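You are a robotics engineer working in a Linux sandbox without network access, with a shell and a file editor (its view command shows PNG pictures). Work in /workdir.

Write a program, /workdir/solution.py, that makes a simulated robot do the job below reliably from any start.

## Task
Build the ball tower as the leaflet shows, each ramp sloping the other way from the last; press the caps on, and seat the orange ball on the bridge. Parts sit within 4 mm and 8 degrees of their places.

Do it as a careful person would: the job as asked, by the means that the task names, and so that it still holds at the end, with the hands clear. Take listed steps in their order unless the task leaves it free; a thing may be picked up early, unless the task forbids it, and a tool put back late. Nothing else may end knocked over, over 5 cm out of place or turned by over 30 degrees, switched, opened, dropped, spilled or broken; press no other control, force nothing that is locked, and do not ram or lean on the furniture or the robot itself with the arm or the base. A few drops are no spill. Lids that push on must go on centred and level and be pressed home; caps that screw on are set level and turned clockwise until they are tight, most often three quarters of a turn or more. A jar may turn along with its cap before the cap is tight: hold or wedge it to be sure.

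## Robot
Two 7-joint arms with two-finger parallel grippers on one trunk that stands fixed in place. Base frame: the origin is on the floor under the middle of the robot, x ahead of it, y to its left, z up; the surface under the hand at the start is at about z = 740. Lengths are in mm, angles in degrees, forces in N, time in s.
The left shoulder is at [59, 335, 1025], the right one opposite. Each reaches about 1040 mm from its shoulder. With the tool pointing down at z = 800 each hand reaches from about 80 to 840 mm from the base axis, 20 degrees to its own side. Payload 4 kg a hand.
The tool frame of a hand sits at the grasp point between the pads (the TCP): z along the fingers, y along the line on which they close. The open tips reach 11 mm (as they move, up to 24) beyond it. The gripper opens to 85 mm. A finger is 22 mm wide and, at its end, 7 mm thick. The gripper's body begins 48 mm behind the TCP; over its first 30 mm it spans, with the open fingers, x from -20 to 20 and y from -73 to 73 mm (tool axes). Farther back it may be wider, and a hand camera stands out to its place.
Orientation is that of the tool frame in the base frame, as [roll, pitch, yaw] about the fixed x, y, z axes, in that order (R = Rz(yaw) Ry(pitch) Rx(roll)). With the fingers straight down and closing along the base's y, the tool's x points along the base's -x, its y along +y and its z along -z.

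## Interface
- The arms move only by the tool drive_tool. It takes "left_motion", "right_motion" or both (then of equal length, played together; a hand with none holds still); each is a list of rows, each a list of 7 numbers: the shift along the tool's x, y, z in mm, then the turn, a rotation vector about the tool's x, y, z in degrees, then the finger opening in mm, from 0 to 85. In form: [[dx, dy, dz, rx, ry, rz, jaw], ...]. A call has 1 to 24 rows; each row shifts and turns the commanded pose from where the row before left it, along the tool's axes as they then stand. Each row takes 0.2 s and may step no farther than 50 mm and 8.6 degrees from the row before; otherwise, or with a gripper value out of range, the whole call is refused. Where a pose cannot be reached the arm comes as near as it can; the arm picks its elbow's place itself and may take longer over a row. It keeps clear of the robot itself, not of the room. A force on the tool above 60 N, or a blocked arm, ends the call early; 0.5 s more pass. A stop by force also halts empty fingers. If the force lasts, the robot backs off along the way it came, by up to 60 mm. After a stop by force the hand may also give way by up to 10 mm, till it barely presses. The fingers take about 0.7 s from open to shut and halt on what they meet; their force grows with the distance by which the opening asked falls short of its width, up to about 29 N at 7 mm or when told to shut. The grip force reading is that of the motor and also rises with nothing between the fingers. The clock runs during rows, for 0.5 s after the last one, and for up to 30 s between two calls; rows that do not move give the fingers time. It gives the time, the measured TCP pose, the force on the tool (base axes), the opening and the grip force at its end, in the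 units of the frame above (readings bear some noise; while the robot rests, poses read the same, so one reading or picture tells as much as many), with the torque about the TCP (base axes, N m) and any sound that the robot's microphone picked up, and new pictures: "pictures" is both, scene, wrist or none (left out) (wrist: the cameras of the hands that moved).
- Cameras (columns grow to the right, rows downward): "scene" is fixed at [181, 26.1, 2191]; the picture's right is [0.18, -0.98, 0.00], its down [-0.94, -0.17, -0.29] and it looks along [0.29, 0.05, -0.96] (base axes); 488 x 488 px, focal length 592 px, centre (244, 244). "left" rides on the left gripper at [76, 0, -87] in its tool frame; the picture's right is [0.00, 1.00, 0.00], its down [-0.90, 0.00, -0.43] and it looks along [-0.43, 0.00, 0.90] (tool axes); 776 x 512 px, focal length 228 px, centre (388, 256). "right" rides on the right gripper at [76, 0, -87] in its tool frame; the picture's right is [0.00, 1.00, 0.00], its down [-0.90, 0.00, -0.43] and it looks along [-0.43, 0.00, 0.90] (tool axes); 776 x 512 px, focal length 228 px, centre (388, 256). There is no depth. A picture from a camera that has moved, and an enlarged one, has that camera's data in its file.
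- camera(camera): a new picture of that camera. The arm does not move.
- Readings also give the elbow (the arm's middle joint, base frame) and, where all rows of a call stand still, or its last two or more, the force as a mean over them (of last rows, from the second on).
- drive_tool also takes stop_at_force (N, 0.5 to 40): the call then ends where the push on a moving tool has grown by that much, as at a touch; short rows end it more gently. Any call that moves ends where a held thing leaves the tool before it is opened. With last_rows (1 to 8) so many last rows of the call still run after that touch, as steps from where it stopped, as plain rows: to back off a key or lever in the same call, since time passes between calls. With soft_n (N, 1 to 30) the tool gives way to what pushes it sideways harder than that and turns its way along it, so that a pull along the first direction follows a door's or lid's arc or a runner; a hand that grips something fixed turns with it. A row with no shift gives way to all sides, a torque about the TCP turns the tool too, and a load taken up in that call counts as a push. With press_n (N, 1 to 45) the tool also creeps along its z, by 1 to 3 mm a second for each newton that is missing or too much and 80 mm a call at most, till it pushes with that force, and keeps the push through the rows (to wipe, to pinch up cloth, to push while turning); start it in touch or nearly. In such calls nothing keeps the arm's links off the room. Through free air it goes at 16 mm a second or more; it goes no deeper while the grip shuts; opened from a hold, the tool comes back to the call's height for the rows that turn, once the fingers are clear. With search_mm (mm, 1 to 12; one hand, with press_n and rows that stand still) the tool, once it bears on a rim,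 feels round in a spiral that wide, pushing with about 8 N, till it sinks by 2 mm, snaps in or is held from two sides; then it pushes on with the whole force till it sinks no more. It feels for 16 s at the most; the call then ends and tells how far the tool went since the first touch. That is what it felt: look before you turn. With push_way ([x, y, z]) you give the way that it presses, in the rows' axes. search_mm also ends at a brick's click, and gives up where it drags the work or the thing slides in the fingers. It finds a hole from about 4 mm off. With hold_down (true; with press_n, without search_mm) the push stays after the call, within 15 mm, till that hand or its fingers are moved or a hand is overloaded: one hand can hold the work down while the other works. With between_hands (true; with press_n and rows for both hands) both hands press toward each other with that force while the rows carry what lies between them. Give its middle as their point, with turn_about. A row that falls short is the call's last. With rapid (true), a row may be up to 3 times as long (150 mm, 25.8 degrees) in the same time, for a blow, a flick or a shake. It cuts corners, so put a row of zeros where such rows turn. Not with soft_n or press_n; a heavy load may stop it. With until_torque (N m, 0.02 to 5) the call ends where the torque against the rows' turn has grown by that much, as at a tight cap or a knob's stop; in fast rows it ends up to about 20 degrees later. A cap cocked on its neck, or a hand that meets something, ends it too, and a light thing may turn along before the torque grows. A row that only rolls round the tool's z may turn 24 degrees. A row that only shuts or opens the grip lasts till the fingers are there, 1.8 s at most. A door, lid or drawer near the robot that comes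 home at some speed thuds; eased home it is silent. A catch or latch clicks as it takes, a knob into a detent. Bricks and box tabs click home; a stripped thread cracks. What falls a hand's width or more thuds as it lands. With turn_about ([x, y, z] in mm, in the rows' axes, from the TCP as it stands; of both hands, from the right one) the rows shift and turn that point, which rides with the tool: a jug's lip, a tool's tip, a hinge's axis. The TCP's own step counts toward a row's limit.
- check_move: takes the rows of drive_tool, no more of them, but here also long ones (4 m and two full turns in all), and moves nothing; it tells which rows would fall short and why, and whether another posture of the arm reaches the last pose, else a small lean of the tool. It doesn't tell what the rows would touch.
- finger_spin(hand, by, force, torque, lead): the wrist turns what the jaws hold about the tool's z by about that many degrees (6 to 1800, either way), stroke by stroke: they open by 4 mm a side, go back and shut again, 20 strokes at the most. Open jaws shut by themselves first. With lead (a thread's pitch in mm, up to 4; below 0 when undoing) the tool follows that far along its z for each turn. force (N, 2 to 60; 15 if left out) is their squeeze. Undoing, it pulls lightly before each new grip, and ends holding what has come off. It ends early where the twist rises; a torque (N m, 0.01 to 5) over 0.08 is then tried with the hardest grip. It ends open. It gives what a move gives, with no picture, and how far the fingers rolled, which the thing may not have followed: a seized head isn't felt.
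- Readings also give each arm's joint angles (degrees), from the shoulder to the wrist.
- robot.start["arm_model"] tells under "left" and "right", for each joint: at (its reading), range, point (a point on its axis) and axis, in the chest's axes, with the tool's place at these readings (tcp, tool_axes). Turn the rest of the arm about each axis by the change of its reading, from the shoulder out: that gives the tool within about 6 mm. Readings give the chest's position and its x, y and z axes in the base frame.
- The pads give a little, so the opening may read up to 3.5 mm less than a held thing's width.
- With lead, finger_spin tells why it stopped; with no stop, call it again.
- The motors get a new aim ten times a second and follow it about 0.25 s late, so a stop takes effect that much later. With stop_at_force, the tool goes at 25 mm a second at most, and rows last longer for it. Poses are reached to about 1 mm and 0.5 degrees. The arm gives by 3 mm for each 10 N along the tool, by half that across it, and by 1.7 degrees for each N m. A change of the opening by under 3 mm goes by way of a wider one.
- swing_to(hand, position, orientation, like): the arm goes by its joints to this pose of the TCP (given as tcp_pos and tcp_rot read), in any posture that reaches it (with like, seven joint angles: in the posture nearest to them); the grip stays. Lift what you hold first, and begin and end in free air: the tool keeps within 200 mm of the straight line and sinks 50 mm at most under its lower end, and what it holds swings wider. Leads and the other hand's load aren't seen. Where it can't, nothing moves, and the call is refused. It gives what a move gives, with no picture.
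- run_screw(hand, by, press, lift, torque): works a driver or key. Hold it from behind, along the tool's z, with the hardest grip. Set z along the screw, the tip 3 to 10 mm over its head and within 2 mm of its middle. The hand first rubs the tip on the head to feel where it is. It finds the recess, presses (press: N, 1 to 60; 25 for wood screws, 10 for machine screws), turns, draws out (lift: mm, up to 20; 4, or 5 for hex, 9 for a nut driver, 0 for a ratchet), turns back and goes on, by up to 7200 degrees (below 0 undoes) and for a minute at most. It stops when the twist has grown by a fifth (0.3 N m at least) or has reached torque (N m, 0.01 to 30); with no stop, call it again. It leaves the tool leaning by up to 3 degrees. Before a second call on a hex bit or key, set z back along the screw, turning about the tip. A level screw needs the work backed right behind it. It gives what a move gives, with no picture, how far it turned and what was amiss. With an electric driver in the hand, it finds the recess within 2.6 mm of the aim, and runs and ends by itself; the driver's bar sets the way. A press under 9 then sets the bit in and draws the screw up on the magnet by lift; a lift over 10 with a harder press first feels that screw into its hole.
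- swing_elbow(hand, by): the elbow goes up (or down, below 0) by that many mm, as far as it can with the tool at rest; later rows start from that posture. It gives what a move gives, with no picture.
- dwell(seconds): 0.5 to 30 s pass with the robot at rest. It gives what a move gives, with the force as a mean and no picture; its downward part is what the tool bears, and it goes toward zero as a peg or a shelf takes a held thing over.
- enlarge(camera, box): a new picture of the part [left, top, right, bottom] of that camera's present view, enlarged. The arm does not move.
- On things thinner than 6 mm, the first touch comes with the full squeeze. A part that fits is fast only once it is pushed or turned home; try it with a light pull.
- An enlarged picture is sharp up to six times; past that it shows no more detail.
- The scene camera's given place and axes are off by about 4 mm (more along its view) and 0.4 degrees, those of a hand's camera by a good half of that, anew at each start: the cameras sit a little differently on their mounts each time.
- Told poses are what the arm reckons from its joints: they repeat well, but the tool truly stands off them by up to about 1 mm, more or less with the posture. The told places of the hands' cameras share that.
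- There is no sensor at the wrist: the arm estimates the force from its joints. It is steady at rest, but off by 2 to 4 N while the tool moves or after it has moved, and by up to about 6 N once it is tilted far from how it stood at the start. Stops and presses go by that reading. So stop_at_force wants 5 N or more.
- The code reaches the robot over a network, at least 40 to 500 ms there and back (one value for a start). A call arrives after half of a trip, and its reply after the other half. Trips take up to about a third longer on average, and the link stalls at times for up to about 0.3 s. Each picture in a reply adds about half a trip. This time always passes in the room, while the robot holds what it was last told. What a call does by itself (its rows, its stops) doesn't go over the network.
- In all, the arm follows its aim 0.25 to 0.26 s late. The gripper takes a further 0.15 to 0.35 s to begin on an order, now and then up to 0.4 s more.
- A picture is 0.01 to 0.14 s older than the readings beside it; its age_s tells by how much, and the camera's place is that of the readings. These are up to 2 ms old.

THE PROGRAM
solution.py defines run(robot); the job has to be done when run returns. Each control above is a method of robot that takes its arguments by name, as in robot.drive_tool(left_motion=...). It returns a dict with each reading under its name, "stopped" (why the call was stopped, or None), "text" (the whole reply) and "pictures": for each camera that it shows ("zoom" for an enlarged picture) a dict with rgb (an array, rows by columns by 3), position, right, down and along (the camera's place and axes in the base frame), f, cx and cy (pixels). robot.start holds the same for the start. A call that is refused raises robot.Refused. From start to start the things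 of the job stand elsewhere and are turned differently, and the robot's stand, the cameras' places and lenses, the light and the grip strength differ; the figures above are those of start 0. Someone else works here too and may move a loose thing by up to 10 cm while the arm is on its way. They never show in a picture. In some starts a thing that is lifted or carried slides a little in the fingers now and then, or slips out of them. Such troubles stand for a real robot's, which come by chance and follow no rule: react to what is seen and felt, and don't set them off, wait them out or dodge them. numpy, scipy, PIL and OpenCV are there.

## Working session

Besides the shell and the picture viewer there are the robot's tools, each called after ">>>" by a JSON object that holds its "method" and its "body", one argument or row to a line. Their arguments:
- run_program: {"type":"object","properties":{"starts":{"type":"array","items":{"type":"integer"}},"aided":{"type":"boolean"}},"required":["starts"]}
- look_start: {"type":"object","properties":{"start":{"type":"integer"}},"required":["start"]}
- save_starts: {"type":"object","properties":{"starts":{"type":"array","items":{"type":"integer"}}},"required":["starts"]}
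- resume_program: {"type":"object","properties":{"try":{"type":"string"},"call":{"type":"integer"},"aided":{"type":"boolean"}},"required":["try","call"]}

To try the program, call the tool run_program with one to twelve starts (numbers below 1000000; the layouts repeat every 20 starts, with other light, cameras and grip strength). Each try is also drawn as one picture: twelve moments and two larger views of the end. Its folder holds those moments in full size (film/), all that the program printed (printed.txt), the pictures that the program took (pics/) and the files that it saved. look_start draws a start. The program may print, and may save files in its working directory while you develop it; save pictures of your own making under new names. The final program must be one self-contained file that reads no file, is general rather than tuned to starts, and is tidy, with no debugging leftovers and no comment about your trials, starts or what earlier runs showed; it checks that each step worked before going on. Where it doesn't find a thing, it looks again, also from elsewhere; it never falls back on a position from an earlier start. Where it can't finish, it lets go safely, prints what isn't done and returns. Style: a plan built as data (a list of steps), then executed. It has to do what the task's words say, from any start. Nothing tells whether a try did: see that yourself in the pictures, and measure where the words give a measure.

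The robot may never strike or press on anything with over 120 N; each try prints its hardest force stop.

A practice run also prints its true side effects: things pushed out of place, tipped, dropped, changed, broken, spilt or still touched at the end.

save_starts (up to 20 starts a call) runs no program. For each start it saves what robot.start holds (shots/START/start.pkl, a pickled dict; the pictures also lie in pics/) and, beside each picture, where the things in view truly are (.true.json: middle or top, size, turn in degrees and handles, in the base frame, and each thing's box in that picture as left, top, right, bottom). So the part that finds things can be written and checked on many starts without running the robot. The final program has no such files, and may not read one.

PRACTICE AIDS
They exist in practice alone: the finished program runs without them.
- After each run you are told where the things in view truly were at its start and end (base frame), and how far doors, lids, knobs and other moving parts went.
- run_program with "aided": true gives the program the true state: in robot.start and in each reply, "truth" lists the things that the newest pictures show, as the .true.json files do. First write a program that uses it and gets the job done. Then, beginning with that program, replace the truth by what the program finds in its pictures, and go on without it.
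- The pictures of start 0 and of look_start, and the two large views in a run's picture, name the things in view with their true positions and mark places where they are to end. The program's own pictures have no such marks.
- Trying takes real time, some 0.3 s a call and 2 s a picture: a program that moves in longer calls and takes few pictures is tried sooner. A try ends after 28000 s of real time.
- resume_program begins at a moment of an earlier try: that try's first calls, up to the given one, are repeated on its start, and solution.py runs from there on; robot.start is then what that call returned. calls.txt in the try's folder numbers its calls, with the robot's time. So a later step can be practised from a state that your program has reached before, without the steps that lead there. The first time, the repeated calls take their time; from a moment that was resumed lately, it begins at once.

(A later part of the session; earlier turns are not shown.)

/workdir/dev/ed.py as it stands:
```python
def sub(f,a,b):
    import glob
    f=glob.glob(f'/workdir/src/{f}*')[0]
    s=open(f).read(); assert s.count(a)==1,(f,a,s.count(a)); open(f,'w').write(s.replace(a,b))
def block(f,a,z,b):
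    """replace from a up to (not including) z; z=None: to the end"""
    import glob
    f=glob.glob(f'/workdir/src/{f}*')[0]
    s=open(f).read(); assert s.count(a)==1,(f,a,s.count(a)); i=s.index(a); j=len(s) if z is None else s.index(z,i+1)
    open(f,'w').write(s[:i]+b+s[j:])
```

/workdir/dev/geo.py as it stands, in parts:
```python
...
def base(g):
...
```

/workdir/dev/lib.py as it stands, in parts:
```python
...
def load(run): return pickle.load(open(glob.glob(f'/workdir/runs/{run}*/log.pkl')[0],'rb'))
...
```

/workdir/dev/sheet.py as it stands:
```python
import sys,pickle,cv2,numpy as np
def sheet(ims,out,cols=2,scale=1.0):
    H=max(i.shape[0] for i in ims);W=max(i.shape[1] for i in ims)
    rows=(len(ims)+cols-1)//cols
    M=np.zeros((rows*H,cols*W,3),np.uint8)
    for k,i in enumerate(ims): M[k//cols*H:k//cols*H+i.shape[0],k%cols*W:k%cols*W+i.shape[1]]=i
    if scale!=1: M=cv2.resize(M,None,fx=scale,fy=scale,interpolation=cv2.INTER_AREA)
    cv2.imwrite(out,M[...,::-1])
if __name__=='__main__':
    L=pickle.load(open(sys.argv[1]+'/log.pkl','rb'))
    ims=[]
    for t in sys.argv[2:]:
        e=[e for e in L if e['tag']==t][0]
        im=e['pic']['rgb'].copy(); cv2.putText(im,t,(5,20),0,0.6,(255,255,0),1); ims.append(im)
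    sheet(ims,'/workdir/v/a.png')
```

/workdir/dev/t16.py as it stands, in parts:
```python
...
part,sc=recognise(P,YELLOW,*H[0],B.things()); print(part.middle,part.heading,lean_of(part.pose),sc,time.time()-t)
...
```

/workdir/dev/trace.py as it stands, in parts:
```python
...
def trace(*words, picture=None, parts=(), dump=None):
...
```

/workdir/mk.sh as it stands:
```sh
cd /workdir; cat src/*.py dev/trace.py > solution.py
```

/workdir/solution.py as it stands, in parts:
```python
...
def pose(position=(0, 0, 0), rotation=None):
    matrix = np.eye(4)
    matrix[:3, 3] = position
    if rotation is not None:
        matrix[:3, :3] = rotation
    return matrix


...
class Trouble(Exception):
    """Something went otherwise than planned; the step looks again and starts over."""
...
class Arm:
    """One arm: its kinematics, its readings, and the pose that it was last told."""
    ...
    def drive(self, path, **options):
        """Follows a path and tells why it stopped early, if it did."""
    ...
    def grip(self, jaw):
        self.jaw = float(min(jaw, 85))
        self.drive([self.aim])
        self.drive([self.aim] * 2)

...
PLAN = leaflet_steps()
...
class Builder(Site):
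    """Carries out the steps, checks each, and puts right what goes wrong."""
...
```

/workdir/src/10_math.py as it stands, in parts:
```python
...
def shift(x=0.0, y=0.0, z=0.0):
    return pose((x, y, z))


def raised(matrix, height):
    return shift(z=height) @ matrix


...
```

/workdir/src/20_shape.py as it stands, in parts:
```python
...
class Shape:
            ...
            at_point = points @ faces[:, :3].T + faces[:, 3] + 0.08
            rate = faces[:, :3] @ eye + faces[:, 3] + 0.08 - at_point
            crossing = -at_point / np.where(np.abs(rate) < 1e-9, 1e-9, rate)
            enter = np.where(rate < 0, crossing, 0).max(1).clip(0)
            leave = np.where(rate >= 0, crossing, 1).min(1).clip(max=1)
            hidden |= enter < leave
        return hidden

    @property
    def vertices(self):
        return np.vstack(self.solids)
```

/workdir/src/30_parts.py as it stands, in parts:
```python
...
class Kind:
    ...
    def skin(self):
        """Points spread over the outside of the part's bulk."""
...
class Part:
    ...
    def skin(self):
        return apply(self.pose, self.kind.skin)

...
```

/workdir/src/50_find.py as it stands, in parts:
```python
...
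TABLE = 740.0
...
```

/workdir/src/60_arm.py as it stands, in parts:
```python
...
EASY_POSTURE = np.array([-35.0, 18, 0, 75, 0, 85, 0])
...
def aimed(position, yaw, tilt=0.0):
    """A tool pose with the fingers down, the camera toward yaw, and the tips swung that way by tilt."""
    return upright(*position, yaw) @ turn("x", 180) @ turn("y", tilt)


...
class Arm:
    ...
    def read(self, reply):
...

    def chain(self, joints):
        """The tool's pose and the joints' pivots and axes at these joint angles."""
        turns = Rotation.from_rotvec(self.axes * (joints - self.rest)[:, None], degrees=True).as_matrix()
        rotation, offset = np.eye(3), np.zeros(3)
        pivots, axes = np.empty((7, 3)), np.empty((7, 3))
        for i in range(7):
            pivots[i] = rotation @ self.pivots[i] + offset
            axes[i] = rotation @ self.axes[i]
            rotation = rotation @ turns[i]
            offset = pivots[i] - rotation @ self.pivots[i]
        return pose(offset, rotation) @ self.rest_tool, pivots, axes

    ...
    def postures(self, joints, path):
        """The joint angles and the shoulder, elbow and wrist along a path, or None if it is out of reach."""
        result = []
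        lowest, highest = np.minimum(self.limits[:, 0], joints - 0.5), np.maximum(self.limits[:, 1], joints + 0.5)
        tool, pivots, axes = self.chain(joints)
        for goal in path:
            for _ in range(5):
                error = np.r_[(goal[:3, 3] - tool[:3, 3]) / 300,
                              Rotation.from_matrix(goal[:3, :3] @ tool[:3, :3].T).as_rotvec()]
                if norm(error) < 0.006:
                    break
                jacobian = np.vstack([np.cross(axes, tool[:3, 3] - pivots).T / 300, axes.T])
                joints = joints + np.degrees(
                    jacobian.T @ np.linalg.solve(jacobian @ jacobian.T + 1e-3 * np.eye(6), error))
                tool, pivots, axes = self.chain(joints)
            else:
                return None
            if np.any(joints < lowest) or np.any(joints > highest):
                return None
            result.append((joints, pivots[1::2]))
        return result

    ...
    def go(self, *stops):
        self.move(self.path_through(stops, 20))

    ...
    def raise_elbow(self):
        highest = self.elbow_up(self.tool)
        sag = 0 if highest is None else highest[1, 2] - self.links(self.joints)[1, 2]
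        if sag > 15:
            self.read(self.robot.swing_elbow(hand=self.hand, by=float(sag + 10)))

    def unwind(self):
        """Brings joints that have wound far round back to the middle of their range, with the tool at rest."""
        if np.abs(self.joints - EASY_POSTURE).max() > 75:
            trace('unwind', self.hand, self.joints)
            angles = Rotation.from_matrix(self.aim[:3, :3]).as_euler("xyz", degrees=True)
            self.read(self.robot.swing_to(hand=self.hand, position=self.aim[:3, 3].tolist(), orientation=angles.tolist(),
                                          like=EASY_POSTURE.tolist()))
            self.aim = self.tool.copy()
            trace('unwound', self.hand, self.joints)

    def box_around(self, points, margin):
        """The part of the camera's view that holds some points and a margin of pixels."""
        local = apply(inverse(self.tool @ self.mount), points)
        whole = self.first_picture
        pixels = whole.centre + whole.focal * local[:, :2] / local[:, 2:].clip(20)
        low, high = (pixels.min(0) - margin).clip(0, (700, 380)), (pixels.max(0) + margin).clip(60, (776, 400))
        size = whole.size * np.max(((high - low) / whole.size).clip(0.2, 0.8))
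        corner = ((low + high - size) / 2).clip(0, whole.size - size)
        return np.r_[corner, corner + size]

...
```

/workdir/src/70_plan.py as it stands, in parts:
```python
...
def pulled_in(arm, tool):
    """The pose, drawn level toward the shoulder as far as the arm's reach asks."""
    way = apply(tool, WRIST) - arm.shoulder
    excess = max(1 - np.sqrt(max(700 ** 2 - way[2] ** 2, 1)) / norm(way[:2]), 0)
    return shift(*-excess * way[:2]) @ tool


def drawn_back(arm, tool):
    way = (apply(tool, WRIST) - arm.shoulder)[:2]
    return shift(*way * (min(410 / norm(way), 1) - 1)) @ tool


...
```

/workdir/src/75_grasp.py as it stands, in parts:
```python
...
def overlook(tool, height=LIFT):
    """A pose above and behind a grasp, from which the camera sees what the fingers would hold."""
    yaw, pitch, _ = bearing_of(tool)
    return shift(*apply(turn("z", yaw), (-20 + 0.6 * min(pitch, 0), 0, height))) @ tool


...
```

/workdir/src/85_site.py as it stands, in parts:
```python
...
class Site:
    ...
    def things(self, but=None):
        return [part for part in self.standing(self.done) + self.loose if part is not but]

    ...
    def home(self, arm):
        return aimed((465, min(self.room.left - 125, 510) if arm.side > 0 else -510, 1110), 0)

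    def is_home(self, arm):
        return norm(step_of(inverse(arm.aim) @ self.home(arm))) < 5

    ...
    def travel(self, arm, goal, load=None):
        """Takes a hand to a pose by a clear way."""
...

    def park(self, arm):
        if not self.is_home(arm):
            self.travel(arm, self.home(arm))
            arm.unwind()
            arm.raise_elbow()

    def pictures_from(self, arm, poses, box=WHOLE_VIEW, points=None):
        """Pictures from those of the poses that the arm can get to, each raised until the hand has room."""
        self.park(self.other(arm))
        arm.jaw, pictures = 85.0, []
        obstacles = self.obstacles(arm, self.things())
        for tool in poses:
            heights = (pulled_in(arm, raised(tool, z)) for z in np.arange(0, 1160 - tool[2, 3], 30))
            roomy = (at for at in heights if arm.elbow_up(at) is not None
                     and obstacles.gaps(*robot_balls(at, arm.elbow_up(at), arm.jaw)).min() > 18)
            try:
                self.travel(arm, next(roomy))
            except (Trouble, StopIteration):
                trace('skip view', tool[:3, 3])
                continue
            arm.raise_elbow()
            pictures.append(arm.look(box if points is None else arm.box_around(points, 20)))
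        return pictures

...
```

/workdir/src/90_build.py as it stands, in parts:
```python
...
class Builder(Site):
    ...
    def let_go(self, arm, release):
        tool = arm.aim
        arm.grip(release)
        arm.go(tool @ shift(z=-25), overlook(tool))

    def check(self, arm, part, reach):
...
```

```bash
cd /workdir && grep -v "find \|view \|dump\|width" runs/018_start144/trace.txt | cut -c1-170 | head -40; python3 - <<'E'
import pickle,numpy as np
np.set_printoptions(precision=0,suppress=True,linewidth=200)
L=pickle.load(open('runs/018_start144/truth.pkl','rb'))
for n,t,r in L:
    if 'right_joint angles' in r and n>40: print(n,np.array(r['right_tcp_pos']),np.array(r['right_tcp_rot']),np.array(r['right_joint angles']))
E
cat dev/t17.py
```

```text
  57 c24 calib right 4 [-2.4 -2.  -0.7 -0.1 -0.   0. ] [556.2 115.1 740.2] -89.89503144609016 0.12706994705265573 
  87 c35 calib left 4 [-0.8 -2.5 -2.1  0.1  0.1 -0.1] [558.4 115.3 740.2] -89.80805745760483 0.17536970709900068 
 123 c35 stock 21 1 
 125 c35 effort ramp [ 612.3 -182.1  758.9] 2.5875130754000764 
 132 c35 effort blue pillar [ 417.  -157.2  760.1] 1.1787969416600892 
 141 c35 effort blue pillar [ 532.9 -163.7  760.3] 1.0223036612605414 
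 150 c35 effort blue pillar [ 478.7 -159.4  760.3] 1.0468089227871098 
 165 c35 effort blue pillar [722.8 143.3 759.9] 1.560871723682867 
 186 c35 effort red pillar [699.8  81.2 753. ] 4.256571544266147 
 194 c35 effort cap [661.7 202.3 749.9] inf 
 197 c35 STEP 0 cap left [661.7 202.3] cost 1.2 [-15.   0.   0.] [-30.   0.  -0.] 37.0 37.0 
 220 c37 pick cap [ 0.7  0.3 -0.2] match 1.00 [p1]
 234 c44 held [0.1 0.2 0.  0.  0.1 0. ] 0.98 
 237 c45 down False [ 0.4  0.6  0.6 -0.2  0.1 -0.1] [-0.2  0.   3.7] 20.6 
 242 c49 placed [ 0.3 -0.5 -0.5 -0.   0.3  0. ] off 0.8 0.99 [p2]
 243 c49 effort cap [417.9 216.3 750. ] 1.7476294183615413 
 246 c49 effort ball [688.1 344.2 749.1] 1.383186735105543 
 246 c49 STEP 2 catch pad right [ 828.  -160.8] cost 10.1 [ -4.8 -45.    0. ] [-31.8 -45.    0. ] 72.0 72.0 
 255 c52 pick catch pad [-0.2 -1.2 -0.3] match 0.99 [p3]
 269 c59 held [ 1.7  0.   0.3 -0.  -0.7  0. ] 0.99 
 269 c59 seat [-2.5  0.2 -0.2] 0.97 [p4]
 274 c60 down False [0.  0.  0.2 0.2 0.4 0. ] [ 0.4 -0.7  4.9] 56.0 
 278 c64 placed [ 0.2 -0.  -0.3  0.2 -0.  -0.3] off 0.5 1.00 [p5]
 279 c64 STEP 2 run-out left [415.8 111.6] cost 2.1 [-113.8   -0.    -0. ] [58.2 -0.  -0. ] 45.0 45.0 
 279 c64 TROUBLE the right arm finds no clear way 
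 283 c67 TROUBLE the right arm finds no clear way 
 286 c70 TROUBLE the right arm finds no clear way 
 288 c73 TROUBLE the right arm finds no clear way 
 291 c76 TROUBLE the right arm finds no clear way 
 294 c79 TROUBLE the right arm finds no clear way 
41 [ 464. -510. 1111.] [180.  -0.  -0.] [ -2.  19.  33.  74. -10.  90.  33.]
42 [ 464. -510. 1111.] [180.  -0.  -0.] [ -2.  19.  33.  74. -10.  90.  33.]
43 [ 465. -510. 1111.] [180.  -0.  -0.] [ -2.  19.  33.  74. -10.  90.  33.]
45 [ 464. -510. 1111.] [180.  -0.  -0.] [ -2.  19.  33.  74. -10.  90.  33.]
46 [ 464. -510. 1111.] [180.  -0.  -0.] [ -2.  19.  33.  74. -10.  90.  33.]
47 [ 464. -510. 1111.] [180.  -0.  -0.] [ -2.  19.  33.  74. -10.  90.  33.]
48 [ 465. -510. 1111.] [180.  -0.  -0.] [ -2.  19.  33.  74. -10.  90.  33.]
50 [ 465. -510. 1111.] [180.  -0.  -0.] [ -2.  19.  33.  74. -10.  90.  33.]
51 [ 756. -156.  820.] [180. -45.  -4.] [ 38.  53.  27.  93. -30.  -3.  -3.]
53 [ 803. -161.  820.] [180. -45.  -5.] [ 36.  57.  29.  83. -30.   4.  -4.]
54 [ 803. -161.  770.] [-180.  -45.   -5.] [ 34.  62.  26.  83. -30.  -2.  -4.]
55 [ 803. -160.  770.] [-180.  -45.   -5.] [ 34.  62.  26.  83. -30.  -2.  -4.]
56 [ 803. -160.  770.] [-180.  -45.   -5.] [ 34.  62.  26.  83. -30.  -2.  -4.]
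57 [ 803. -160.  820.] [-180.  -45.   -5.] [ 36.  57.  29.  83. -29.   4.  -4.]
58 [491.  58. 820.] [-180.  -45.  -32.] [  63.   55.   -2.   82. -126.  -63.   50.]
60 [506.  91. 790.] [-180.  -45.  -32.] [  63.   61.   -3.   72. -126.  -65.   52.]
61 [507.  91. 788.] [-180.  -44.  -32.] [  62.   61.   -3.   72. -127.  -65.   52.]
62 [507.  91. 788.] [-180.  -44.  -32.] [  62.   61.   -3.   72. -127.  -65.   52.]
63 [467. 116. 838.] [-180.  -44.  -33.] [  66.   58.   -5.   70. -129.  -72.   54.]
65 [467. 116. 838.] [-180.  -44.  -32.] [  66.   58.   -5.   70. -129.  -72.   54.]
66 [467. 116. 838.] [-180.  -44.  -32.] [  66.   58.   -5.   70. -129.  -72.   54.]
67 [468. 116. 878.] [-180.  -44.  -33.] [  66.   54.   -5.   69. -131.  -75.   57.]
68 [468. 116. 878.] [-180.  -44.  -32.] [  66.   54.   -5.   69. -131.  -75.   57.]
69 [468. 116. 878.] [-180.  -44.  -32.] [  66.   54.   -5.   69. -131.  -75.   57.]
70 [467. 116. 918.] [-180.  -44.  -33.] [  65.   51.   -6.   67. -131.  -79.   60.]
71 [467. 116. 918.] [-180.  -44.  -32.] [  65.   51.   -6.   67. -131.  -79.   60.]
72 [467. 116. 918.] [-180.  -44.  -32.] [  65.   51.   -6.   67. -131.  -79.   60.]
73 [467. 116. 958.] [-180.  -44.  -33.] [  65.   49.   -7.   65. -132.  -82.   64.]
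74 [467. 116. 958.] [-180.  -44.  -32.] [  65.   49.   -7.   65. -132.  -82.   64.]
75 [467. 116. 958.] [-180.  -44.  -32.] [  65.   49.   -7.   65. -132.  -82.   64.]
76 [467. 115. 998.] [-180.  -44.  -33.] [  66.   46.   -6.   61. -133.  -86.   68.]
77 [467. 115. 998.] [-180.  -44.  -32.] [  66.   46.   -6.   61. -133.  -86.   68.]
78 [467. 116. 998.] [-180.  -44.  -32.] [  66.   46.   -6.   61. -133.  -86.   68.]
79 [ 467.  116. 1038.] [-180.  -44.  -32.] [  65.   45.   -6.   57. -133.  -90.   72.]
80 [ 467.  116. 1038.] [-180.  -44.  -32.] [  65.   45.   -6.   57. -133.  -90.   72.]
81 [ 467.  116. 1038.] [-180.  -44.  -32.] [  65.   45.   -6.   57. -133.  -90.   72.]
82 [ 467.  116. 1078.] [-180.  -44.  -33.] [  65.   44.   -7.   52. -132.  -95.   77.]
exec(open('/workdir/dev/lib.py').read())
def explain(B,parts,seat,hover=30,n=8):
    things=B.things()
    options=[m for arm in B.arms for m in moves(arm,parts,seat,B.obstacles(arm,things))]; options.sort(key=lambda m:m.cost)
    print(len(options),'options')
    for move in options[:n]:
        arm,kind=move.arm,move.part.kind
        start,end=move.part.pose@move.grasp,move.goal@move.grasp
        there=route(arm,arm.aim,arm.joints,overlook(start),B.obstacles(arm,things),move.opening)
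        lifted=there and arm.postures(there[1],[raised(start,LIFT),start,raised(start,LIFT)])
        across=lifted and route(arm,raised(start,LIFT),lifted[-1][0],seat_view(arm,end,kind,hover),B.obstacles(arm,[t for t in things if t is not move.part]),move.width,Part(kind,inverse(move.grasp)))
        last=across and arm.postures(across[1],[raised(end,15),end,raised(end,LIFT),overlook(end)])
        print(arm.hand,'%.1f'%move.cost,start[:3,3],bearing_of(start),end[:3,3],bearing_of(end),bool(there),bool(lifted),bool(across),bool(last),there and there[1].round())
if __name__=='__main__':
  P,S=pickle.load(open('/workdir/runs/015_start152/d066.pkl','rb')); B=unplain_site(S,152)
  print(B.room.far,B.room.right,B.room.left,B.room.leaflet.pose[:3,3],yaw_of(B.room.leaflet.pose))
  for p in B.loose: print(p.kind.name,p.pose[:2,3].round(),end='; ')
  explain(B,[p for p in B.loose if p.kind is RUNOUT],B.base.pose@PLAN[2].seat)
  part=[p for p in B.loose if p.kind is RUNOUT][0]
  for arm in B.arms:
    ob=B.obstacles(arm,B.things())
    for c,w,g in list(upright_grasps(RUNOUT))[:10]:
        print(arm.hand,c,bearing_of(part.pose@g[0]),station(arm,part.pose@g[0],w,ob),station(arm,B.base.pose@PLAN[2].seat@g[0],w,ob))
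```

```bash
cd /workdir && python3 - <<'E'
import sys; sys.path.insert(0,'dev')
from ed import *
block('60','    def unwind(self):','    def box_around','''    def swing(self, goal):
        """Goes to a pose in free air by the joints, and so comes into an easy posture."""
        trace('swing', self.hand, self.joints)
        angles = Rotation.from_matrix(goal[:3, :3]).as_euler("xyz", degrees=True)
        self.read(self.robot.swing_to(hand=self.hand, position=goal[:3, 3].tolist(), orientation=angles.tolist(),
                                      like=EASY_POSTURE.tolist()))
        self.aim = self.tool.copy()
        trace('swung', self.hand, self.joints)

''')
sub('60','''    def chain(self, joints):''','''    @property
    def is_wound_up(self):
        return np.abs(self.joints - EASY_POSTURE).max() > 75

    @property
    def is_wrist_flipped(self):
        return self.joints[5] < 0

    def chain(self, joints):''')
block('85','    def park(self, arm):','    def pictures_from','''    def unwind(self, arm):
        """Lifts a hand as high as it gets over the tower and swings it into an easy posture."""
        for z in (1060, 1100, 1140):
            with suppress(Trouble):
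                self.travel(arm, pulled_in(arm, raised(arm.aim, max(z - arm.aim[2, 3], 0))))
        arm.swing(aimed((450, 300 * arm.side, 1140), 0))

    def park(self, arm):
        if self.is_home(arm):
            return
        try:
            self.travel(arm, self.home(arm))
        except Trouble:
            self.unwind(arm)
            self.travel(arm, self.home(arm))
        if arm.is_wound_up:
            arm.swing(self.home(arm))
        arm.raise_elbow()

''')
sub('90','''        arm.go(tool @ shift(z=-25), overlook(tool))
''','''        arm.go(tool @ shift(z=-25), overlook(tool))
''')
sub('90','''        for _ in range(5):
            parts = [part for part in self.loose if part.kind is step.kind]
''','''        for _ in range(5):
            for arm in self.arms:
                if arm.is_wrist_flipped:
                    self.park(arm)
            parts = [part for part in self.loose if part.kind is step.kind]
''')
E
cat dev/t16.py; sh mk.sh; ls shots | head -30; cat runs/017_start159/calls.txt | head -5; ls runs/017_start159 | head
```

```text
exec(open('/workdir/dev/lib.py').read())
DEBUG=1
P,S=pickle.load(open('/workdir/runs/014_start142/d129.pkl','rb')); P=[unplain_pic(p) for p in P]; B=unplain_site(S,142)
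B.audit(P); DEBUG=0
B.track_down=lambda *a:None
B.take_stock(P); print(len(B.loose)); DEBUG=1
t=time.time(); H=hints(P,B.room.ground,YELLOW,B.things()+[B.room.leaflet]); print(time.time()-t)
part,sc=recognise(P,YELLOW,*H[0],B.things()); print(part.middle,part.heading,lean_of(part.pose),sc,time.time()-t)
def fake(move):
    print('MOVE',move.arm.hand,'%.1f'%move.cost,move.width,bearing_of(move.part.pose@move.grasp),bearing_of(move.goal@move.grasp),move.goal[:3,3],lean_of(move.goal),'t',time.time()-t)
B.shift_to=fake
base=list(B.loose)
for kind,lean in ((YELLOW,90),(RED,90),(RED,130),(CAP,90),(CAP,180)):
  for h in (0,100,180):
    part=resting(kind,turn('z',h)@turn('y',lean),np.array([674,-10,0.])); B.loose=base+[part]; t=time.time(); print(kind.name,lean,h,end=' '); B.rearrange(part) or print('NONE',time.time()-t)
for roll in (90,-90,180):
    part=resting(RAMP,turn('z',80)@turn('x',roll),np.array([330,330,0.])); B.loose=base+[part]; t=time.time(); print('ramp',roll,end=' '); B.rearrange(part) or print('NONE',time.time()-t)
0
1
10
100
101
102
103
104
105
106
107
108
109
11
110
111
112
113
114
115
116
117
118
119
12
120
121
122
123
124
1 5.6 s drive_tool
2 6.4 s drive_tool
3 9.9 s drive_tool
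4 10.1 s enlarge
5 12.1 s drive_tool
calls.txt
film
film.png
printed.txt
solution.py
```

```bash
cd /workdir && python3 - <<'E'
import sys; sys.path.insert(0,'dev')
from ed import *
block('85','    def unwind(self, arm):','    def park','''    def unwind(self, arm):
        """Lifts a hand over everything that stands on the table and swings it into an easy posture."""
        top = max([TABLE + 100] + [part.skin[:, 2].max() for part in self.things()])
        self.travel(arm, pulled_in(arm, raised(arm.aim, max(top + 110 - arm.aim[2, 3], 0))))
        with suppress(Trouble):
            self.travel(arm, drawn_back(arm, arm.aim))
        arm.swing(aimed((450, 300 * arm.side, 1140), 0))

''')
E
sh mk.sh; python3 dev/t16.py 2>&1 | tail -25
```

```text
audit 3 yellow pillar 0.83 [1.13 0.55 0.2  0.08 0.05 0.  ]
audit 2 run-out 0.88 [-1.7  -0.82  1.28  0.12  0.25 -0.16]
audit 2 catch pad 0.88 [ 0.49  0.23  0.55  0.14 -0.01  0.1 ]
17
  hint yellow pillar [687.  95. 751.] 0.0 0.75
0.2546372413635254
[677.29  97.58 740.41] -182.26472796341164 97.66225018604379 0.6764044943820224 4.546961784362793
yellow pillar 90 0 MOVE left 4.0 23 [  0. -15.  -0.] [180. -15.   0.] [ 439.   -101.    751.46] 89.99999999999999 t 3.1472363471984863
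yellow pillar 90 100 MOVE left 3.9 23 [-80. -50.  -0.] [-120.   40.    0.] [ 415. -101.  740.] 1.7075472925031877e-06 t 2.984309434890747
yellow pillar 90 180 MOVE left 5.3 23 [  0. -50.  -0.] [-120.   40.    0.] [ 415. -101.  740.] 1.2074182697257333e-06 t 3.254349708557129
red pillar 90 0 MOVE left 4.0 23 [  0. -15.  -0.] [180. -15.   0.] [ 428.   -101.    751.46] 89.99999999999999 t 2.8279192447662354
red pillar 90 100 MOVE left 4.3 23 [-80. -50.  -0.] [-120.   40.    0.] [ 415. -101.  740.] 1.7075472925031877e-06 t 2.3172500133514404
red pillar 90 180 MOVE left 8.0 23 [  0. -50.  -0.] [-120.   40.    0.] [ 415. -101.  740.] 1.2074182697257333e-06 t 2.7087278366088867
red pillar 130 0 MOVE right 10.4 23 [ 0.  0. -0.] [180. -40.  -0.] [ 428.   -101.    755.64] 89.99999999999999 t 0.5693066120147705
red pillar 130 100 MOVE left 2.2 23 [-80. -30.  -0.] [ 0. 10. -0.] [ 428.   -101.    751.46] 89.99999999999999 t 0.541907787322998
red pillar 130 180 MOVE left 2.2 23 [  0. -30.  -0.] [ 0. 10. -0.] [ 428.   -101.    751.46] 89.99999999999999 t 0.540672779083252
cap 90 0 MOVE right 3.4 21 [  0. -15.  -0.] [135. -15.  -0.] [ 422.12 -108.12  750.5 ] 89.99999999999999 t 2.7234678268432617
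cap 90 100 MOVE left 5.0 21 [-80. -50.  -0.] [-120.   40.    0.] [ 415. -101.  740.] 1.7075472925031877e-06 t 1.977480173110962
cap 90 180 MOVE left 7.6 21 [  0. -50.  -0.] [-120.   40.    0.] [ 415. -101.  740.] 1.2074182697257333e-06 t 2.4366893768310547
cap 180 0 NONE 18.932709217071533
cap 180 100 MOVE left 11.6 21 [-80. -50.  -0.] [90. 40.  0.] [ 415.   -230.93  755.86] 90.0 t 6.392384767532349
cap 180 180 MOVE right 12.6 21 [  0. -45.  -0.] [-90.  45.   0.] [ 415.   -111.07  757.29] 89.99999999999999 t 2.3953685760498047
ramp 90 MOVE right 4.9 13.999999999999998 [ 80. -15.  -0.] [ 12.38  -8.54 -55.93] [ 695.   -370.1   748.32] 35.00000000000008 t 1.112889051437378
ramp -90 NONE 0.7762904167175293
ramp 180 NONE 0.7139782905578613
```

>>> {"method": "run_program", "body": {
  "starts": [144],
  "aided": true
}}

```text
start 144: the program ran to its end; ended at 875 s after 398 calls; force stops 0; side effects: none; picture: runs/019_start144/film.png
truly, at the start (base frame, mm): tower base middle [557.0, 115.0, 755.0], turned -90.0 degrees; run-out middle [416.0, 112.0, 754.0], turned -112.0 degrees; catch pad middle [829.0, -162.0, 749.0], turned -95.0 degrees; yellow pillar middle [468.0, -85.0, 764.0], turned 60.0 degrees; yellow pillar middle [805.0, -240.0, 764.0], turned 101.0 degrees; tower ramp middle [492.0, 465.0, 759.0], turned 84.0 degrees; blue pillar middle [534.0, -164.0, 760.0], turned 133.0 degrees; red pillar middle [565.0, -359.0, 753.0], turned -63.0 degrees; tower ramp middle [371.0, -305.0, 759.0], turned -25.0 degrees; blue pillar middle [418.0, -157.0, 760.0], turned -159.0 degrees; red pillar middle [720.0, -227.0, 753.0], turned -123.0 degrees; tower ramp middle [574.0, 456.0, 759.0], turned -91.0 degrees; blue pillar middle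 [721.0, 143.0, 760.0], turned -178.0 degrees; red pillar middle [701.0, 81.0, 753.0], turned 137.0 degrees; tower ramp middle [613.0, -182.0, 759.0], turned 103.0 degrees; blue pillar middle [480.0, -160.0, 760.0], turned -49.0 degrees
truly, at the end (base frame, mm): tower base middle [536.0, 170.0, 755.0], turned -89.0 degrees; run-out middle [556.0, 208.0, 774.0], turned 58.0 degrees; catch pad middle [509.0, 132.0, 769.0], turned -122.0 degrees; yellow pillar middle [580.0, 285.0, 784.0], turned 61.0 degrees; yellow pillar middle [582.0, 55.0, 784.0], turned 101.0 degrees; tower ramp middle [582.0, 170.0, 861.0], turned 90.0 degrees; blue pillar middle [580.0, 285.0, 919.0], turned 137.0 degrees; red pillar middle [580.0, 286.0, 970.0], turned -62.0 degrees; tower ramp middle [582.0, 171.0, 904.0], turned -89.0 degrees; blue pillar middle [581.0, 285.0, 832.0], turned -158.0 degrees; red pillar middle [581.0, 285.0, 882.0], turned -123.0 degrees; tower ramp middle [582.0, 170.0, 817.0], turned -89.0 degrees; blue pillar middle [582.0, 56.0, 963.0], turned -177.0 degrees; red pillar middle [582.0, 55.0, 839.0], turned 139.0 degrees; tower ramp middle [581.0, 171.0, 948.0], turned 91.0 degrees; blue pillar middle [583.0, 55.0, 875.0], turned -49.0 degrees
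Setback: the seat of the catch pad is not where it was.
The tower stands, with its caps on and the ball on the bridge.
```

```bash
cd /workdir && grep -n "swing\|swung\|TROUBLE\|audit\|  ! " runs/019_start144/trace.txt | cut -c1-150 | head -30
```

```text
62: 318 c77 TROUBLE the seat of the catch pad is not where it was 
63: 326 c78   ! drive_tool stopped in row 16 (right hand): the force on the tool changed by as much as None t 
65: 372 c96 audit base [0.5 0.2 0. ] 0.03 
108: 427 c112 swing right [  76.1   26.9    5.9  110.5 -132.8  -63.6   48.3] 
109: 436 c113 swung right [-12.5  11.7 -21.7  77.1   4.4  92.   -8.4] 
228:1141 c359   ! drive_tool  snap p 
237:1205 c377   ! drive_tool  snap p 
```

View /workdir/runs/019_start144/film.png

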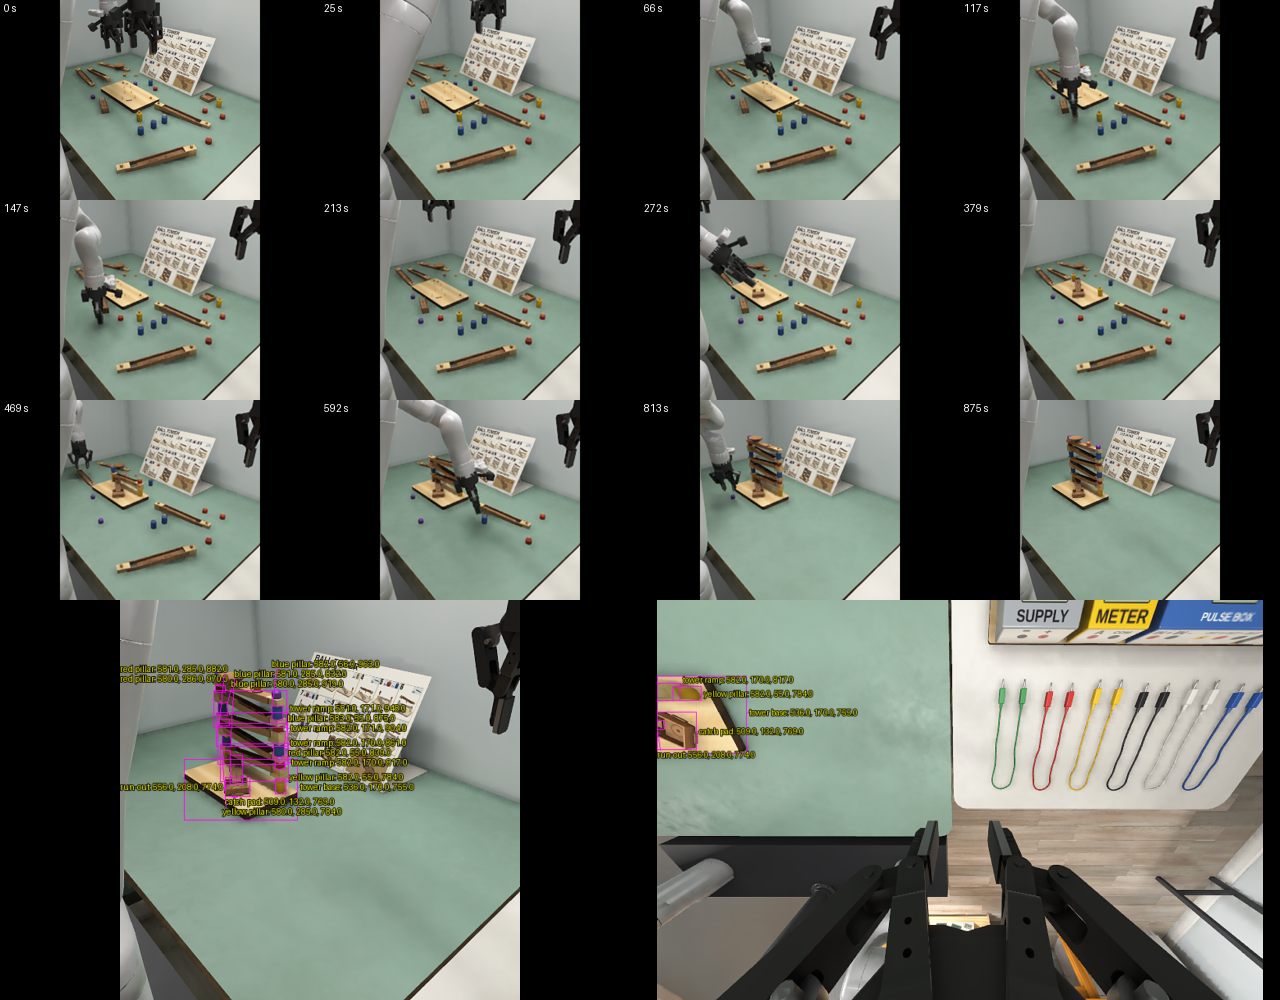

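```bash
cd /workdir && cat > dev/drop.py <<'E'

# practice harness: lets go of some parts on the way, to exercise the recovery
_RNG = [None]; _DROPS = set(); _NOW = [None]
_bring, _move = Builder.bring, Arm.move
def _bring2(self, move, step):
    if _RNG[0] is None:
        _RNG[0] = np.random.default_rng(int(self.base.pose[0, 3] * 1000) % 100000)
        _DROPS.update(DROP_CHOICE(_RNG[0]))
        trace('DROPS', sorted(_DROPS))
    _NOW[0] = PLAN.index(step) if step in PLAN else None
    return _bring(self, move, step)
def _move2(self, path):
    if _NOW[0] in _DROPS and self.is_holding and len(path) > 4:
        _DROPS.discard(_NOW[0])
        k = _RNG[0].integers(1, len(path) + 1)
        self.drive(path[:k])
        trace('DROP', PLAN[_NOW[0]].kind.name, self.tool[:3, 3], k, len(path))
        self.grip(self.width + 5); self.grip(0)
        raise Trouble('harness drop')
    return _move(self, path)
Builder.bring, Arm.move = _bring2, _move2
def DROP_CHOICE(rng):
    return [int(i) for i in rng.choice(np.arange(3, len(PLAN) - 1), 4, replace=False)]
E
cat src/*.py dev/trace.py dev/drop.py > solution.py; python3 -c "
exec(open('dev/lib.py').read())
for i,s in enumerate(PLAN): print(i,s.kind.name,end='; ')"
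```

```text
0 base; 1 catch pad; 2 run-out; 3 yellow pillar; 4 yellow pillar; 5 ramp; 6 blue pillar; 7 red pillar; 8 ramp; 9 blue pillar; 10 red pillar; 11 ramp; 12 blue pillar; 13 red pillar; 14 ramp; 15 blue pillar; 16 red pillar; 17 bridge; 18 cap; 19 cap; 20 ball; 
```

>>> {"method": "run_program", "body": {
  "starts": [162,163,166,168,169,170],
  "aided": true
}}

```text
start 162: the program ran to its end; ended at 1419 s after 636 calls; force stops 0; side effects: none; picture: runs/020_start162/film.png
truly, at the start (base frame, mm): tower base middle [449.0, 59.0, 755.0], turned -2.0 degrees; run-out middle [646.0, -250.0, 754.0], turned -76.0 degrees; catch pad middle [705.0, -123.0, 749.0], turned -155.0 degrees; yellow pillar middle [516.0, -505.0, 764.0], turned -135.0 degrees; yellow pillar middle [702.0, -363.0, 764.0], turned -53.0 degrees; tower ramp middle [445.0, 312.0, 759.0], turned -114.0 degrees; blue pillar middle [363.0, -63.0, 760.0], turned 127.0 degrees; red pillar middle [665.0, -492.0, 753.0], turned -174.0 degrees; tower ramp middle [512.0, -276.0, 759.0], turned -93.0 degrees; blue pillar middle [633.0, -111.0, 760.0], turned -171.0 degrees; red pillar middle [293.0, -221.0, 753.0], turned 90.0 degrees; tower ramp middle [571.0, 302.0, 759.0], turned -86.0 degrees; blue pillar middle [716.0, -229.0, 760.0], turned -117.0 degrees; red pillar middle [635.0, 46.0, 753.0], turned 63.0 degrees; tower ramp middle [577.0, -180.0, 759.0], turned 87.0 degrees; blue pillar middle [333.0, -292.0, 760.0], turned -34.0 degrees
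truly, at the end (base frame, mm): tower base middle [449.0, 59.0, 755.0], turned -2.0 degrees; run-out middle [413.0, 81.0, 774.0], turned 146.0 degrees; catch pad middle [486.0, 30.0, 769.0], turned -34.0 degrees; yellow pillar middle [566.0, 100.0, 784.0], turned -122.0 degrees; yellow pillar middle [337.0, 109.0, 784.0], turned -55.0 degrees; tower ramp middle [453.0, 104.0, 904.0], turned -2.0 degrees; blue pillar middle [326.0, 73.0, 772.0], turned 171.0 degrees; red pillar middle [405.0, -40.0, 753.0], turned -153.0 degrees; tower ramp middle [452.0, 105.0, 861.0], turned 178.0 degrees; blue pillar middle [337.0, 109.0, 832.0], turned -173.0 degrees; red pillar middle [568.0, 100.0, 926.0], turned 133.0 degrees; tower ramp middle [452.0, 104.0, 817.0], turned -2.0 degrees; blue pillar middle [338.0, 109.0, 919.0], turned -105.0 degrees; red pillar middle [567.0, 100.0, 839.0], turned 61.0 degrees; tower ramp middle [512.0, -66.0, 752.0], turned 17.0 degrees; blue pillar middle [567.0, 100.0, 875.0], turned -36.0 degrees
Setback: harness drop.
Setback: harness drop.
Setback: harness drop.
Setback: the ramp is not where it was.
Setback: the ramp is not where it was.
Setback: the ramp is not where it was.
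Setback: no ramp is within reach.
Setback: the ramp does not sit well in the fingers.
Setback: no ramp is to be seen.
Not done: ramp (step 10), blue pillar (step 11), red pillar (step 11), bridge (step 12), cap (step 13), cap (step 13), ball (step 14).

start 163: the program ran to its end; ended at 1417 s after 652 calls; force stops 0; side effects: none; picture: runs/020_start163/film.png
truly, at the start (base frame, mm): tower base middle [557.0, -85.0, 755.0], turned -90.0 degrees; run-out middle [681.0, -15.0, 754.0], turned -86.0 degrees; catch pad middle [796.0, -369.0, 749.0], turned 148.0 degrees; yellow pillar middle [631.0, -377.0, 764.0], turned 5.0 degrees; yellow pillar middle [647.0, -335.0, 764.0], turned 164.0 degrees; tower ramp middle [351.0, 76.0, 759.0], turned 111.0 degrees; blue pillar middle [374.0, -339.0, 760.0], turned -107.0 degrees; red pillar middle [743.0, -203.0, 753.0], turned 152.0 degrees; tower ramp middle [513.0, -374.0, 759.0], turned -96.0 degrees; blue pillar middle [726.0, -433.0, 760.0], turned 177.0 degrees; red pillar middle [649.0, -503.0, 753.0], turned 136.0 degrees; tower ramp middle [554.0, 270.0, 759.0], turned -73.0 degrees; blue pillar middle [438.0, -263.0, 760.0], turned 135.0 degrees; red pillar middle [687.0, -220.0, 753.0], turned 28.0 degrees; tower ramp middle [572.0, -400.0, 759.0], turned 90.0 degrees; blue pillar middle [671.0, -396.0, 760.0], turned -1.0 degrees
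truly, at the end (base frame, mm): tower base middle [559.0, -85.0, 755.0], turned -90.0 degrees; run-out middle [578.0, -46.0, 774.0], turned 59.0 degrees; catch pad middle [532.0, -122.0, 769.0], turned -119.0 degrees; yellow pillar middle [605.0, -200.0, 784.0], turned -139.0 degrees; yellow pillar middle [603.0, 30.0, 784.0], turned -166.0 degrees; tower ramp middle [604.0, -85.0, 861.0], turned 90.0 degrees; blue pillar middle [603.0, 30.0, 919.0], turned -93.0 degrees; red pillar middle [710.0, -151.0, 753.0], turned 180.0 degrees; tower ramp middle [604.0, -84.0, 817.0], turned -89.0 degrees; blue pillar middle [604.0, -200.0, 875.0], turned 177.0 degrees; red pillar middle [605.0, -200.0, 839.0], turned 127.0 degrees; tower ramp middle [604.0, -84.0, 948.0], turned 90.0 degrees; blue pillar middle [534.0, -109.0, 775.0], turned 60.0 degrees; red pillar middle [603.0, 30.0, 882.0], turned 13.0 degrees; tower ramp middle [604.0, -84.0, 904.0], turned -90.0 degrees; blue pillar middle [603.0, 30.0, 832.0], turned 0.0 degrees
Setback: harness drop.
Setback: harness drop.
Setback: the red pillar is not where it was.
Setback: harness drop.
Setback: harness drop.
Setback: the fingers missed the blue pillar.
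Setback: the fingers missed the blue pillar.
Setback: the fingers missed the blue pillar.
Setback: the fingers missed the blue pillar.
Setback: the fingers missed the blue pillar.
Setback: the fingers missed the blue pillar.
Not done: blue pillar (step 11), red pillar (step 11), bridge (step 12), cap (step 13), cap (step 13), ball (step 14).

start 166: the program ran to its end; ended at 1466 s after 680 calls; force stops 0; side effects: none; picture: runs/020_start166/film.png
truly, at the start (base frame, mm): tower base middle [567.0, 120.0, 755.0], turned -89.0 degrees; run-out middle [718.0, 219.0, 754.0], turned -120.0 degrees; catch pad middle [720.0, 89.0, 749.0], turned 49.0 degrees; yellow pillar middle [719.0, -334.0, 764.0], turned -84.0 degrees; yellow pillar middle [732.0, -273.0, 764.0], turned 80.0 degrees; tower ramp middle [358.0, 254.0, 759.0], turned -43.0 degrees; blue pillar middle [326.0, -98.0, 760.0], turned -117.0 degrees; red pillar middle [450.0, -325.0, 753.0], turned -105.0 degrees; tower ramp middle [526.0, -180.0, 759.0], turned -91.0 degrees; blue pillar middle [781.0, -184.0, 760.0], turned -78.0 degrees; red pillar middle [373.0, -231.0, 753.0], turned 119.0 degrees; tower ramp middle [522.0, 476.0, 759.0], turned -91.0 degrees; blue pillar middle [860.0, -144.0, 760.0], turned -142.0 degrees; red pillar middle [911.0, -193.0, 753.0], turned 22.0 degrees; tower ramp middle [606.0, -227.0, 759.0], turned 104.0 degrees; blue pillar middle [695.0, -140.0, 760.0], turned 49.0 degrees
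truly, at the end (base frame, mm): tower base middle [567.0, 120.0, 755.0], turned -89.0 degrees; run-out middle [587.0, 158.0, 774.0], turned 59.0 degrees; catch pad middle [540.0, 81.0, 769.0], turned -121.0 degrees; yellow pillar middle [614.0, 6.0, 784.0], turned -82.0 degrees; yellow pillar middle [611.0, 236.0, 784.0], turned 96.0 degrees; tower ramp middle [612.0, 120.0, 948.0], turned 91.0 degrees; blue pillar middle [611.0, 236.0, 832.0], turned -116.0 degrees; red pillar middle [517.0, -139.0, 752.0], turned 4.0 degrees; tower ramp middle [612.0, 120.0, 904.0], turned -89.0 degrees; blue pillar middle [611.0, 235.0, 919.0], turned -78.0 degrees; red pillar middle [614.0, 6.0, 839.0], turned 119.0 degrees; tower ramp middle [612.0, 120.0, 817.0], turned -89.0 degrees; blue pillar middle [640.0, 67.0, 772.0], turned -8.0 degrees; red pillar middle [614.0, 5.0, 926.0], turned 69.0 degrees; tower ramp middle [612.0, 121.0, 861.0], turned 91.0 degrees; blue pillar middle [613.0, 5.0, 875.0], turned 49.0 degrees
Setback: harness drop.
Setback: harness drop.
Setback: the ramp is not where it was.
Setback: the ramp is not where it was.
Setback: the ramp does not sit well in the fingers.
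Setback: no ramp is to be seen.
Setback: harness drop.
Setback: no blue pillar is to be seen.
Setback: no blue pillar is to be seen.
Setback: no blue pillar is within reach.
Setback: no blue pillar is to be seen.
Setback: no blue pillar is to be seen.
Not done: blue pillar (step 11), red pillar (step 11), bridge (step 12), cap (step 13), cap (step 13), ball (step 14).

start 168: the program ran to its end; ended at 1263 s after 560 calls; force stops 0; side effects: none; picture: runs/020_start168/film.png
truly, at the start (base frame, mm): tower base middle [497.0, 48.0, 755.0], turned 179.0 degrees; run-out middle [709.0, 55.0, 754.0], turned -92.0 degrees; catch pad middle [703.0, -58.0, 749.0], turned -21.0 degrees; yellow pillar middle [635.0, -152.0, 764.0], turned -66.0 degrees; yellow pillar middle [599.0, -98.0, 764.0], turned -26.0 degrees; tower ramp middle [391.0, 271.0, 759.0], turned 15.0 degrees; blue pillar middle [477.0, -329.0, 760.0], turned -112.0 degrees; red pillar middle [715.0, -193.0, 753.0], turned -101.0 degrees; tower ramp middle [551.0, -491.0, 759.0], turned -175.0 degrees; blue pillar middle [669.0, -412.0, 760.0], turned -91.0 degrees; red pillar middle [770.0, -528.0, 753.0], turned 85.0 degrees; tower ramp middle [579.0, 365.0, 759.0], turned -88.0 degrees; blue pillar middle [667.0, -221.0, 760.0], turned 18.0 degrees; red pillar middle [386.0, -200.0, 753.0], turned -148.0 degrees; tower ramp middle [568.0, -307.0, 759.0], turned 82.0 degrees; blue pillar middle [688.0, -350.0, 760.0], turned 87.0 degrees
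truly, at the end (base frame, mm): tower base middle [497.0, 48.0, 755.0], turned 179.0 degrees; run-out middle [535.0, 26.0, 774.0], turned -33.0 degrees; catch pad middle [459.0, 76.0, 769.0], turned 147.0 degrees; yellow pillar middle [611.0, 1.0, 784.0], turned -68.0 degrees; yellow pillar middle [381.0, 5.0, 784.0], turned -109.0 degrees; tower ramp middle [496.0, 3.0, 904.0], turned 179.0 degrees; blue pillar middle [477.0, -329.0, 760.0], turned -112.0 degrees; red pillar middle [611.0, 1.0, 882.0], turned -102.0 degrees; tower ramp middle [495.0, -60.0, 754.0], turned -179.0 degrees; blue pillar middle [611.0, 1.0, 919.0], turned -92.0 degrees; red pillar middle [381.0, 4.0, 926.0], turned 130.0 degrees; tower ramp middle [496.0, 3.0, 817.0], turned 179.0 degrees; blue pillar middle [611.0, 1.0, 832.0], turned 17.0 degrees; red pillar middle [381.0, 4.0, 839.0], turned -119.0 degrees; tower ramp middle [496.0, 3.0, 861.0], turned -1.0 degrees; blue pillar middle [381.0, 4.0, 875.0], turned 102.0 degrees
Setback: harness drop.
Setback: the yellow pillar does not go onto its seat.
Setback: harness drop.
Setback: harness drop.
Setback: no ramp is within reach.
Setback: no ramp is within reach.
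Setback: no ramp is within reach.
Setback: no ramp is within reach.
Setback: no ramp is within reach.
Setback: no ramp is within reach.
Not done: ramp (step 10), blue pillar (step 11), red pillar (step 11), bridge (step 12), cap (step 13), cap (step 13), ball (step 14).

start 169: the program ran to its end; ended at 1556 s after 626 calls; force stops 0; side effects: tower blue on the floor; picture: runs/020_start169/film.png
truly, at the start (base frame, mm): tower base middle [477.0, 16.0, 755.0], turned -6.0 degrees; run-out middle [712.0, 136.0, 754.0], turned 111.0 degrees; catch pad middle [685.0, -8.0, 749.0], turned 70.0 degrees; yellow pillar middle [817.0, -324.0, 764.0], turned -126.0 degrees; yellow pillar middle [418.0, -144.0, 764.0], turned -152.0 degrees; tower ramp middle [516.0, 188.0, 759.0], turned 0.0 degrees; blue pillar middle [683.0, -238.0, 760.0], turned 8.0 degrees; red pillar middle [681.0, -432.0, 753.0], turned 48.0 degrees; tower ramp middle [511.0, -259.0, 759.0], turned -90.0 degrees; blue pillar middle [420.0, -238.0, 760.0], turned 112.0 degrees; red pillar middle [643.0, -191.0, 753.0], turned -9.0 degrees; tower ramp middle [516.0, 404.0, 759.0], turned -93.0 degrees; blue pillar middle [730.0, -288.0, 760.0], turned -89.0 degrees; red pillar middle [787.0, -229.0, 753.0], turned -119.0 degrees; tower ramp middle [564.0, -227.0, 759.0], turned 93.0 degrees; blue pillar middle [677.0, -117.0, 760.0], turned -174.0 degrees
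truly, at the end (base frame, mm): tower base middle [477.0, 16.0, 755.0], turned -6.0 degrees; run-out middle [441.0, 40.0, 774.0], turned 142.0 degrees; catch pad middle [512.0, -16.0, 769.0], turned -37.0 degrees; yellow pillar middle [596.0, 49.0, 784.0], turned -116.0 degrees; yellow pillar middle [367.0, 72.0, 784.0], turned -142.0 degrees; tower ramp middle [481.0, 60.0, 817.0], turned -6.0 degrees; blue pillar middle [367.0, 72.0, 832.0], turned 19.0 degrees; red pillar middle [595.0, 49.0, 839.0], turned 44.0 degrees; tower ramp middle [481.0, 60.0, 904.0], turned -6.0 degrees; blue pillar middle [595.0, 49.0, 875.0], turned 124.0 degrees; red pillar middle [522.0, -110.0, 752.0], turned 135.0 degrees; tower ramp middle [481.0, 60.0, 861.0], turned 174.0 degrees; blue pillar middle [366.0, 72.0, 919.0], turned -80.0 degrees; red pillar middle [595.0, 48.0, 926.0], turned -110.0 degrees; tower ramp middle [479.0, 19.0, 795.0], turned 178.0 degrees; blue pillar middle [329.0, -120.0, 12.0], turned -107.0 degrees
Setback: the ramp is not where it was.
Setback: harness drop.
Setback: harness drop.
Setback: harness drop.
Setback: harness drop.
Setback: no run-out is within reach.
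Setback: no run-out is within reach.
Setback: no run-out is within reach.
Setback: no run-out is within reach.
Setback: no run-out is within reach.
Not done: run-out (step 2), ramp (step 10), blue pillar (step 11), red pillar (step 11), bridge (step 12), cap (step 13), cap (step 13), ball (step 14).

start 170: the program ran to its end; ended at 643 s after 230 calls; force stops 0; side effects: none; picture: runs/020_start170/film.png
truly, at the start (base frame, mm): tower base middle [545.0, -6.0, 755.0], turned -89.0 degrees; run-out middle [727.0, 63.0, 754.0], turned 83.0 degrees; catch pad middle [708.0, -104.0, 749.0], turned 120.0 degrees; yellow pillar middle [737.0, -300.0, 764.0], turned -161.0 degrees; yellow pillar middle [687.0, -476.0, 764.0], turned 13.0 degrees; tower ramp middle [327.0, 262.0, 759.0], turned -83.0 degrees; blue pillar middle [397.0, 8.0, 760.0], turned -93.0 degrees; red pillar middle [719.0, -236.0, 753.0], turned 91.0 degrees; tower ramp middle [456.0, -337.0, 759.0], turned -89.0 degrees; blue pillar middle [368.0, -178.0, 760.0], turned -22.0 degrees; red pillar middle [676.0, -396.0, 753.0], turned -74.0 degrees; tower ramp middle [562.0, 376.0, 759.0], turned -98.0 degrees; blue pillar middle [796.0, -234.0, 760.0], turned 46.0 degrees; red pillar middle [675.0, -269.0, 753.0], turned 127.0 degrees; tower ramp middle [557.0, -306.0, 759.0], turned 96.0 degrees; blue pillar middle [632.0, -203.0, 760.0], turned -41.0 degrees
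truly, at the end (base frame, mm): tower base middle [545.0, -6.0, 755.0], turned -89.0 degrees; run-out middle [564.0, 33.0, 774.0], turned 59.0 degrees; catch pad middle [519.0, -45.0, 769.0], turned -121.0 degrees; yellow pillar middle [587.0, 110.0, 784.0], turned -129.0 degrees; yellow pillar middle [572.0, -120.0, 784.0], turned 9.0 degrees; tower ramp middle [327.0, 262.0, 759.0], turned -83.0 degrees; blue pillar middle [397.0, 8.0, 760.0], turned -93.0 degrees; red pillar middle [719.0, -236.0, 753.0], turned 91.0 degrees; tower ramp middle [456.0, -337.0, 759.0], turned -89.0 degrees; blue pillar middle [368.0, -178.0, 760.0], turned -22.0 degrees; red pillar middle [676.0, -396.0, 753.0], turned -74.0 degrees; tower ramp middle [562.0, 376.0, 759.0], turned -98.0 degrees; blue pillar middle [796.0, -234.0, 760.0], turned 46.0 degrees; red pillar middle [675.0, -269.0, 753.0], turned 127.0 degrees; tower ramp middle [557.0, -306.0, 759.0], turned 96.0 degrees; blue pillar middle [632.0, -203.0, 760.0], turned -41.0 degrees
Setback: harness drop.
Setback: no yellow pillar is within reach.
Setback: no yellow pillar is within reach.
Setback: no yellow pillar is within reach.
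Setback: no yellow pillar is within reach.
Setback: no yellow pillar is within reach.
Not done: yellow pillar (step 3), ramp (step 4), blue pillar (step 5), red pillar (step 5), ramp (step 6), blue pillar (step 7), red pillar (step 7), ramp (step 8), blue pillar (step 9), red pillar (step 9), ramp (step 10), blue pillar (step 11), red pillar (step 11), bridge (step 12), cap (step 13), cap (step 13), ball (step 14).
```

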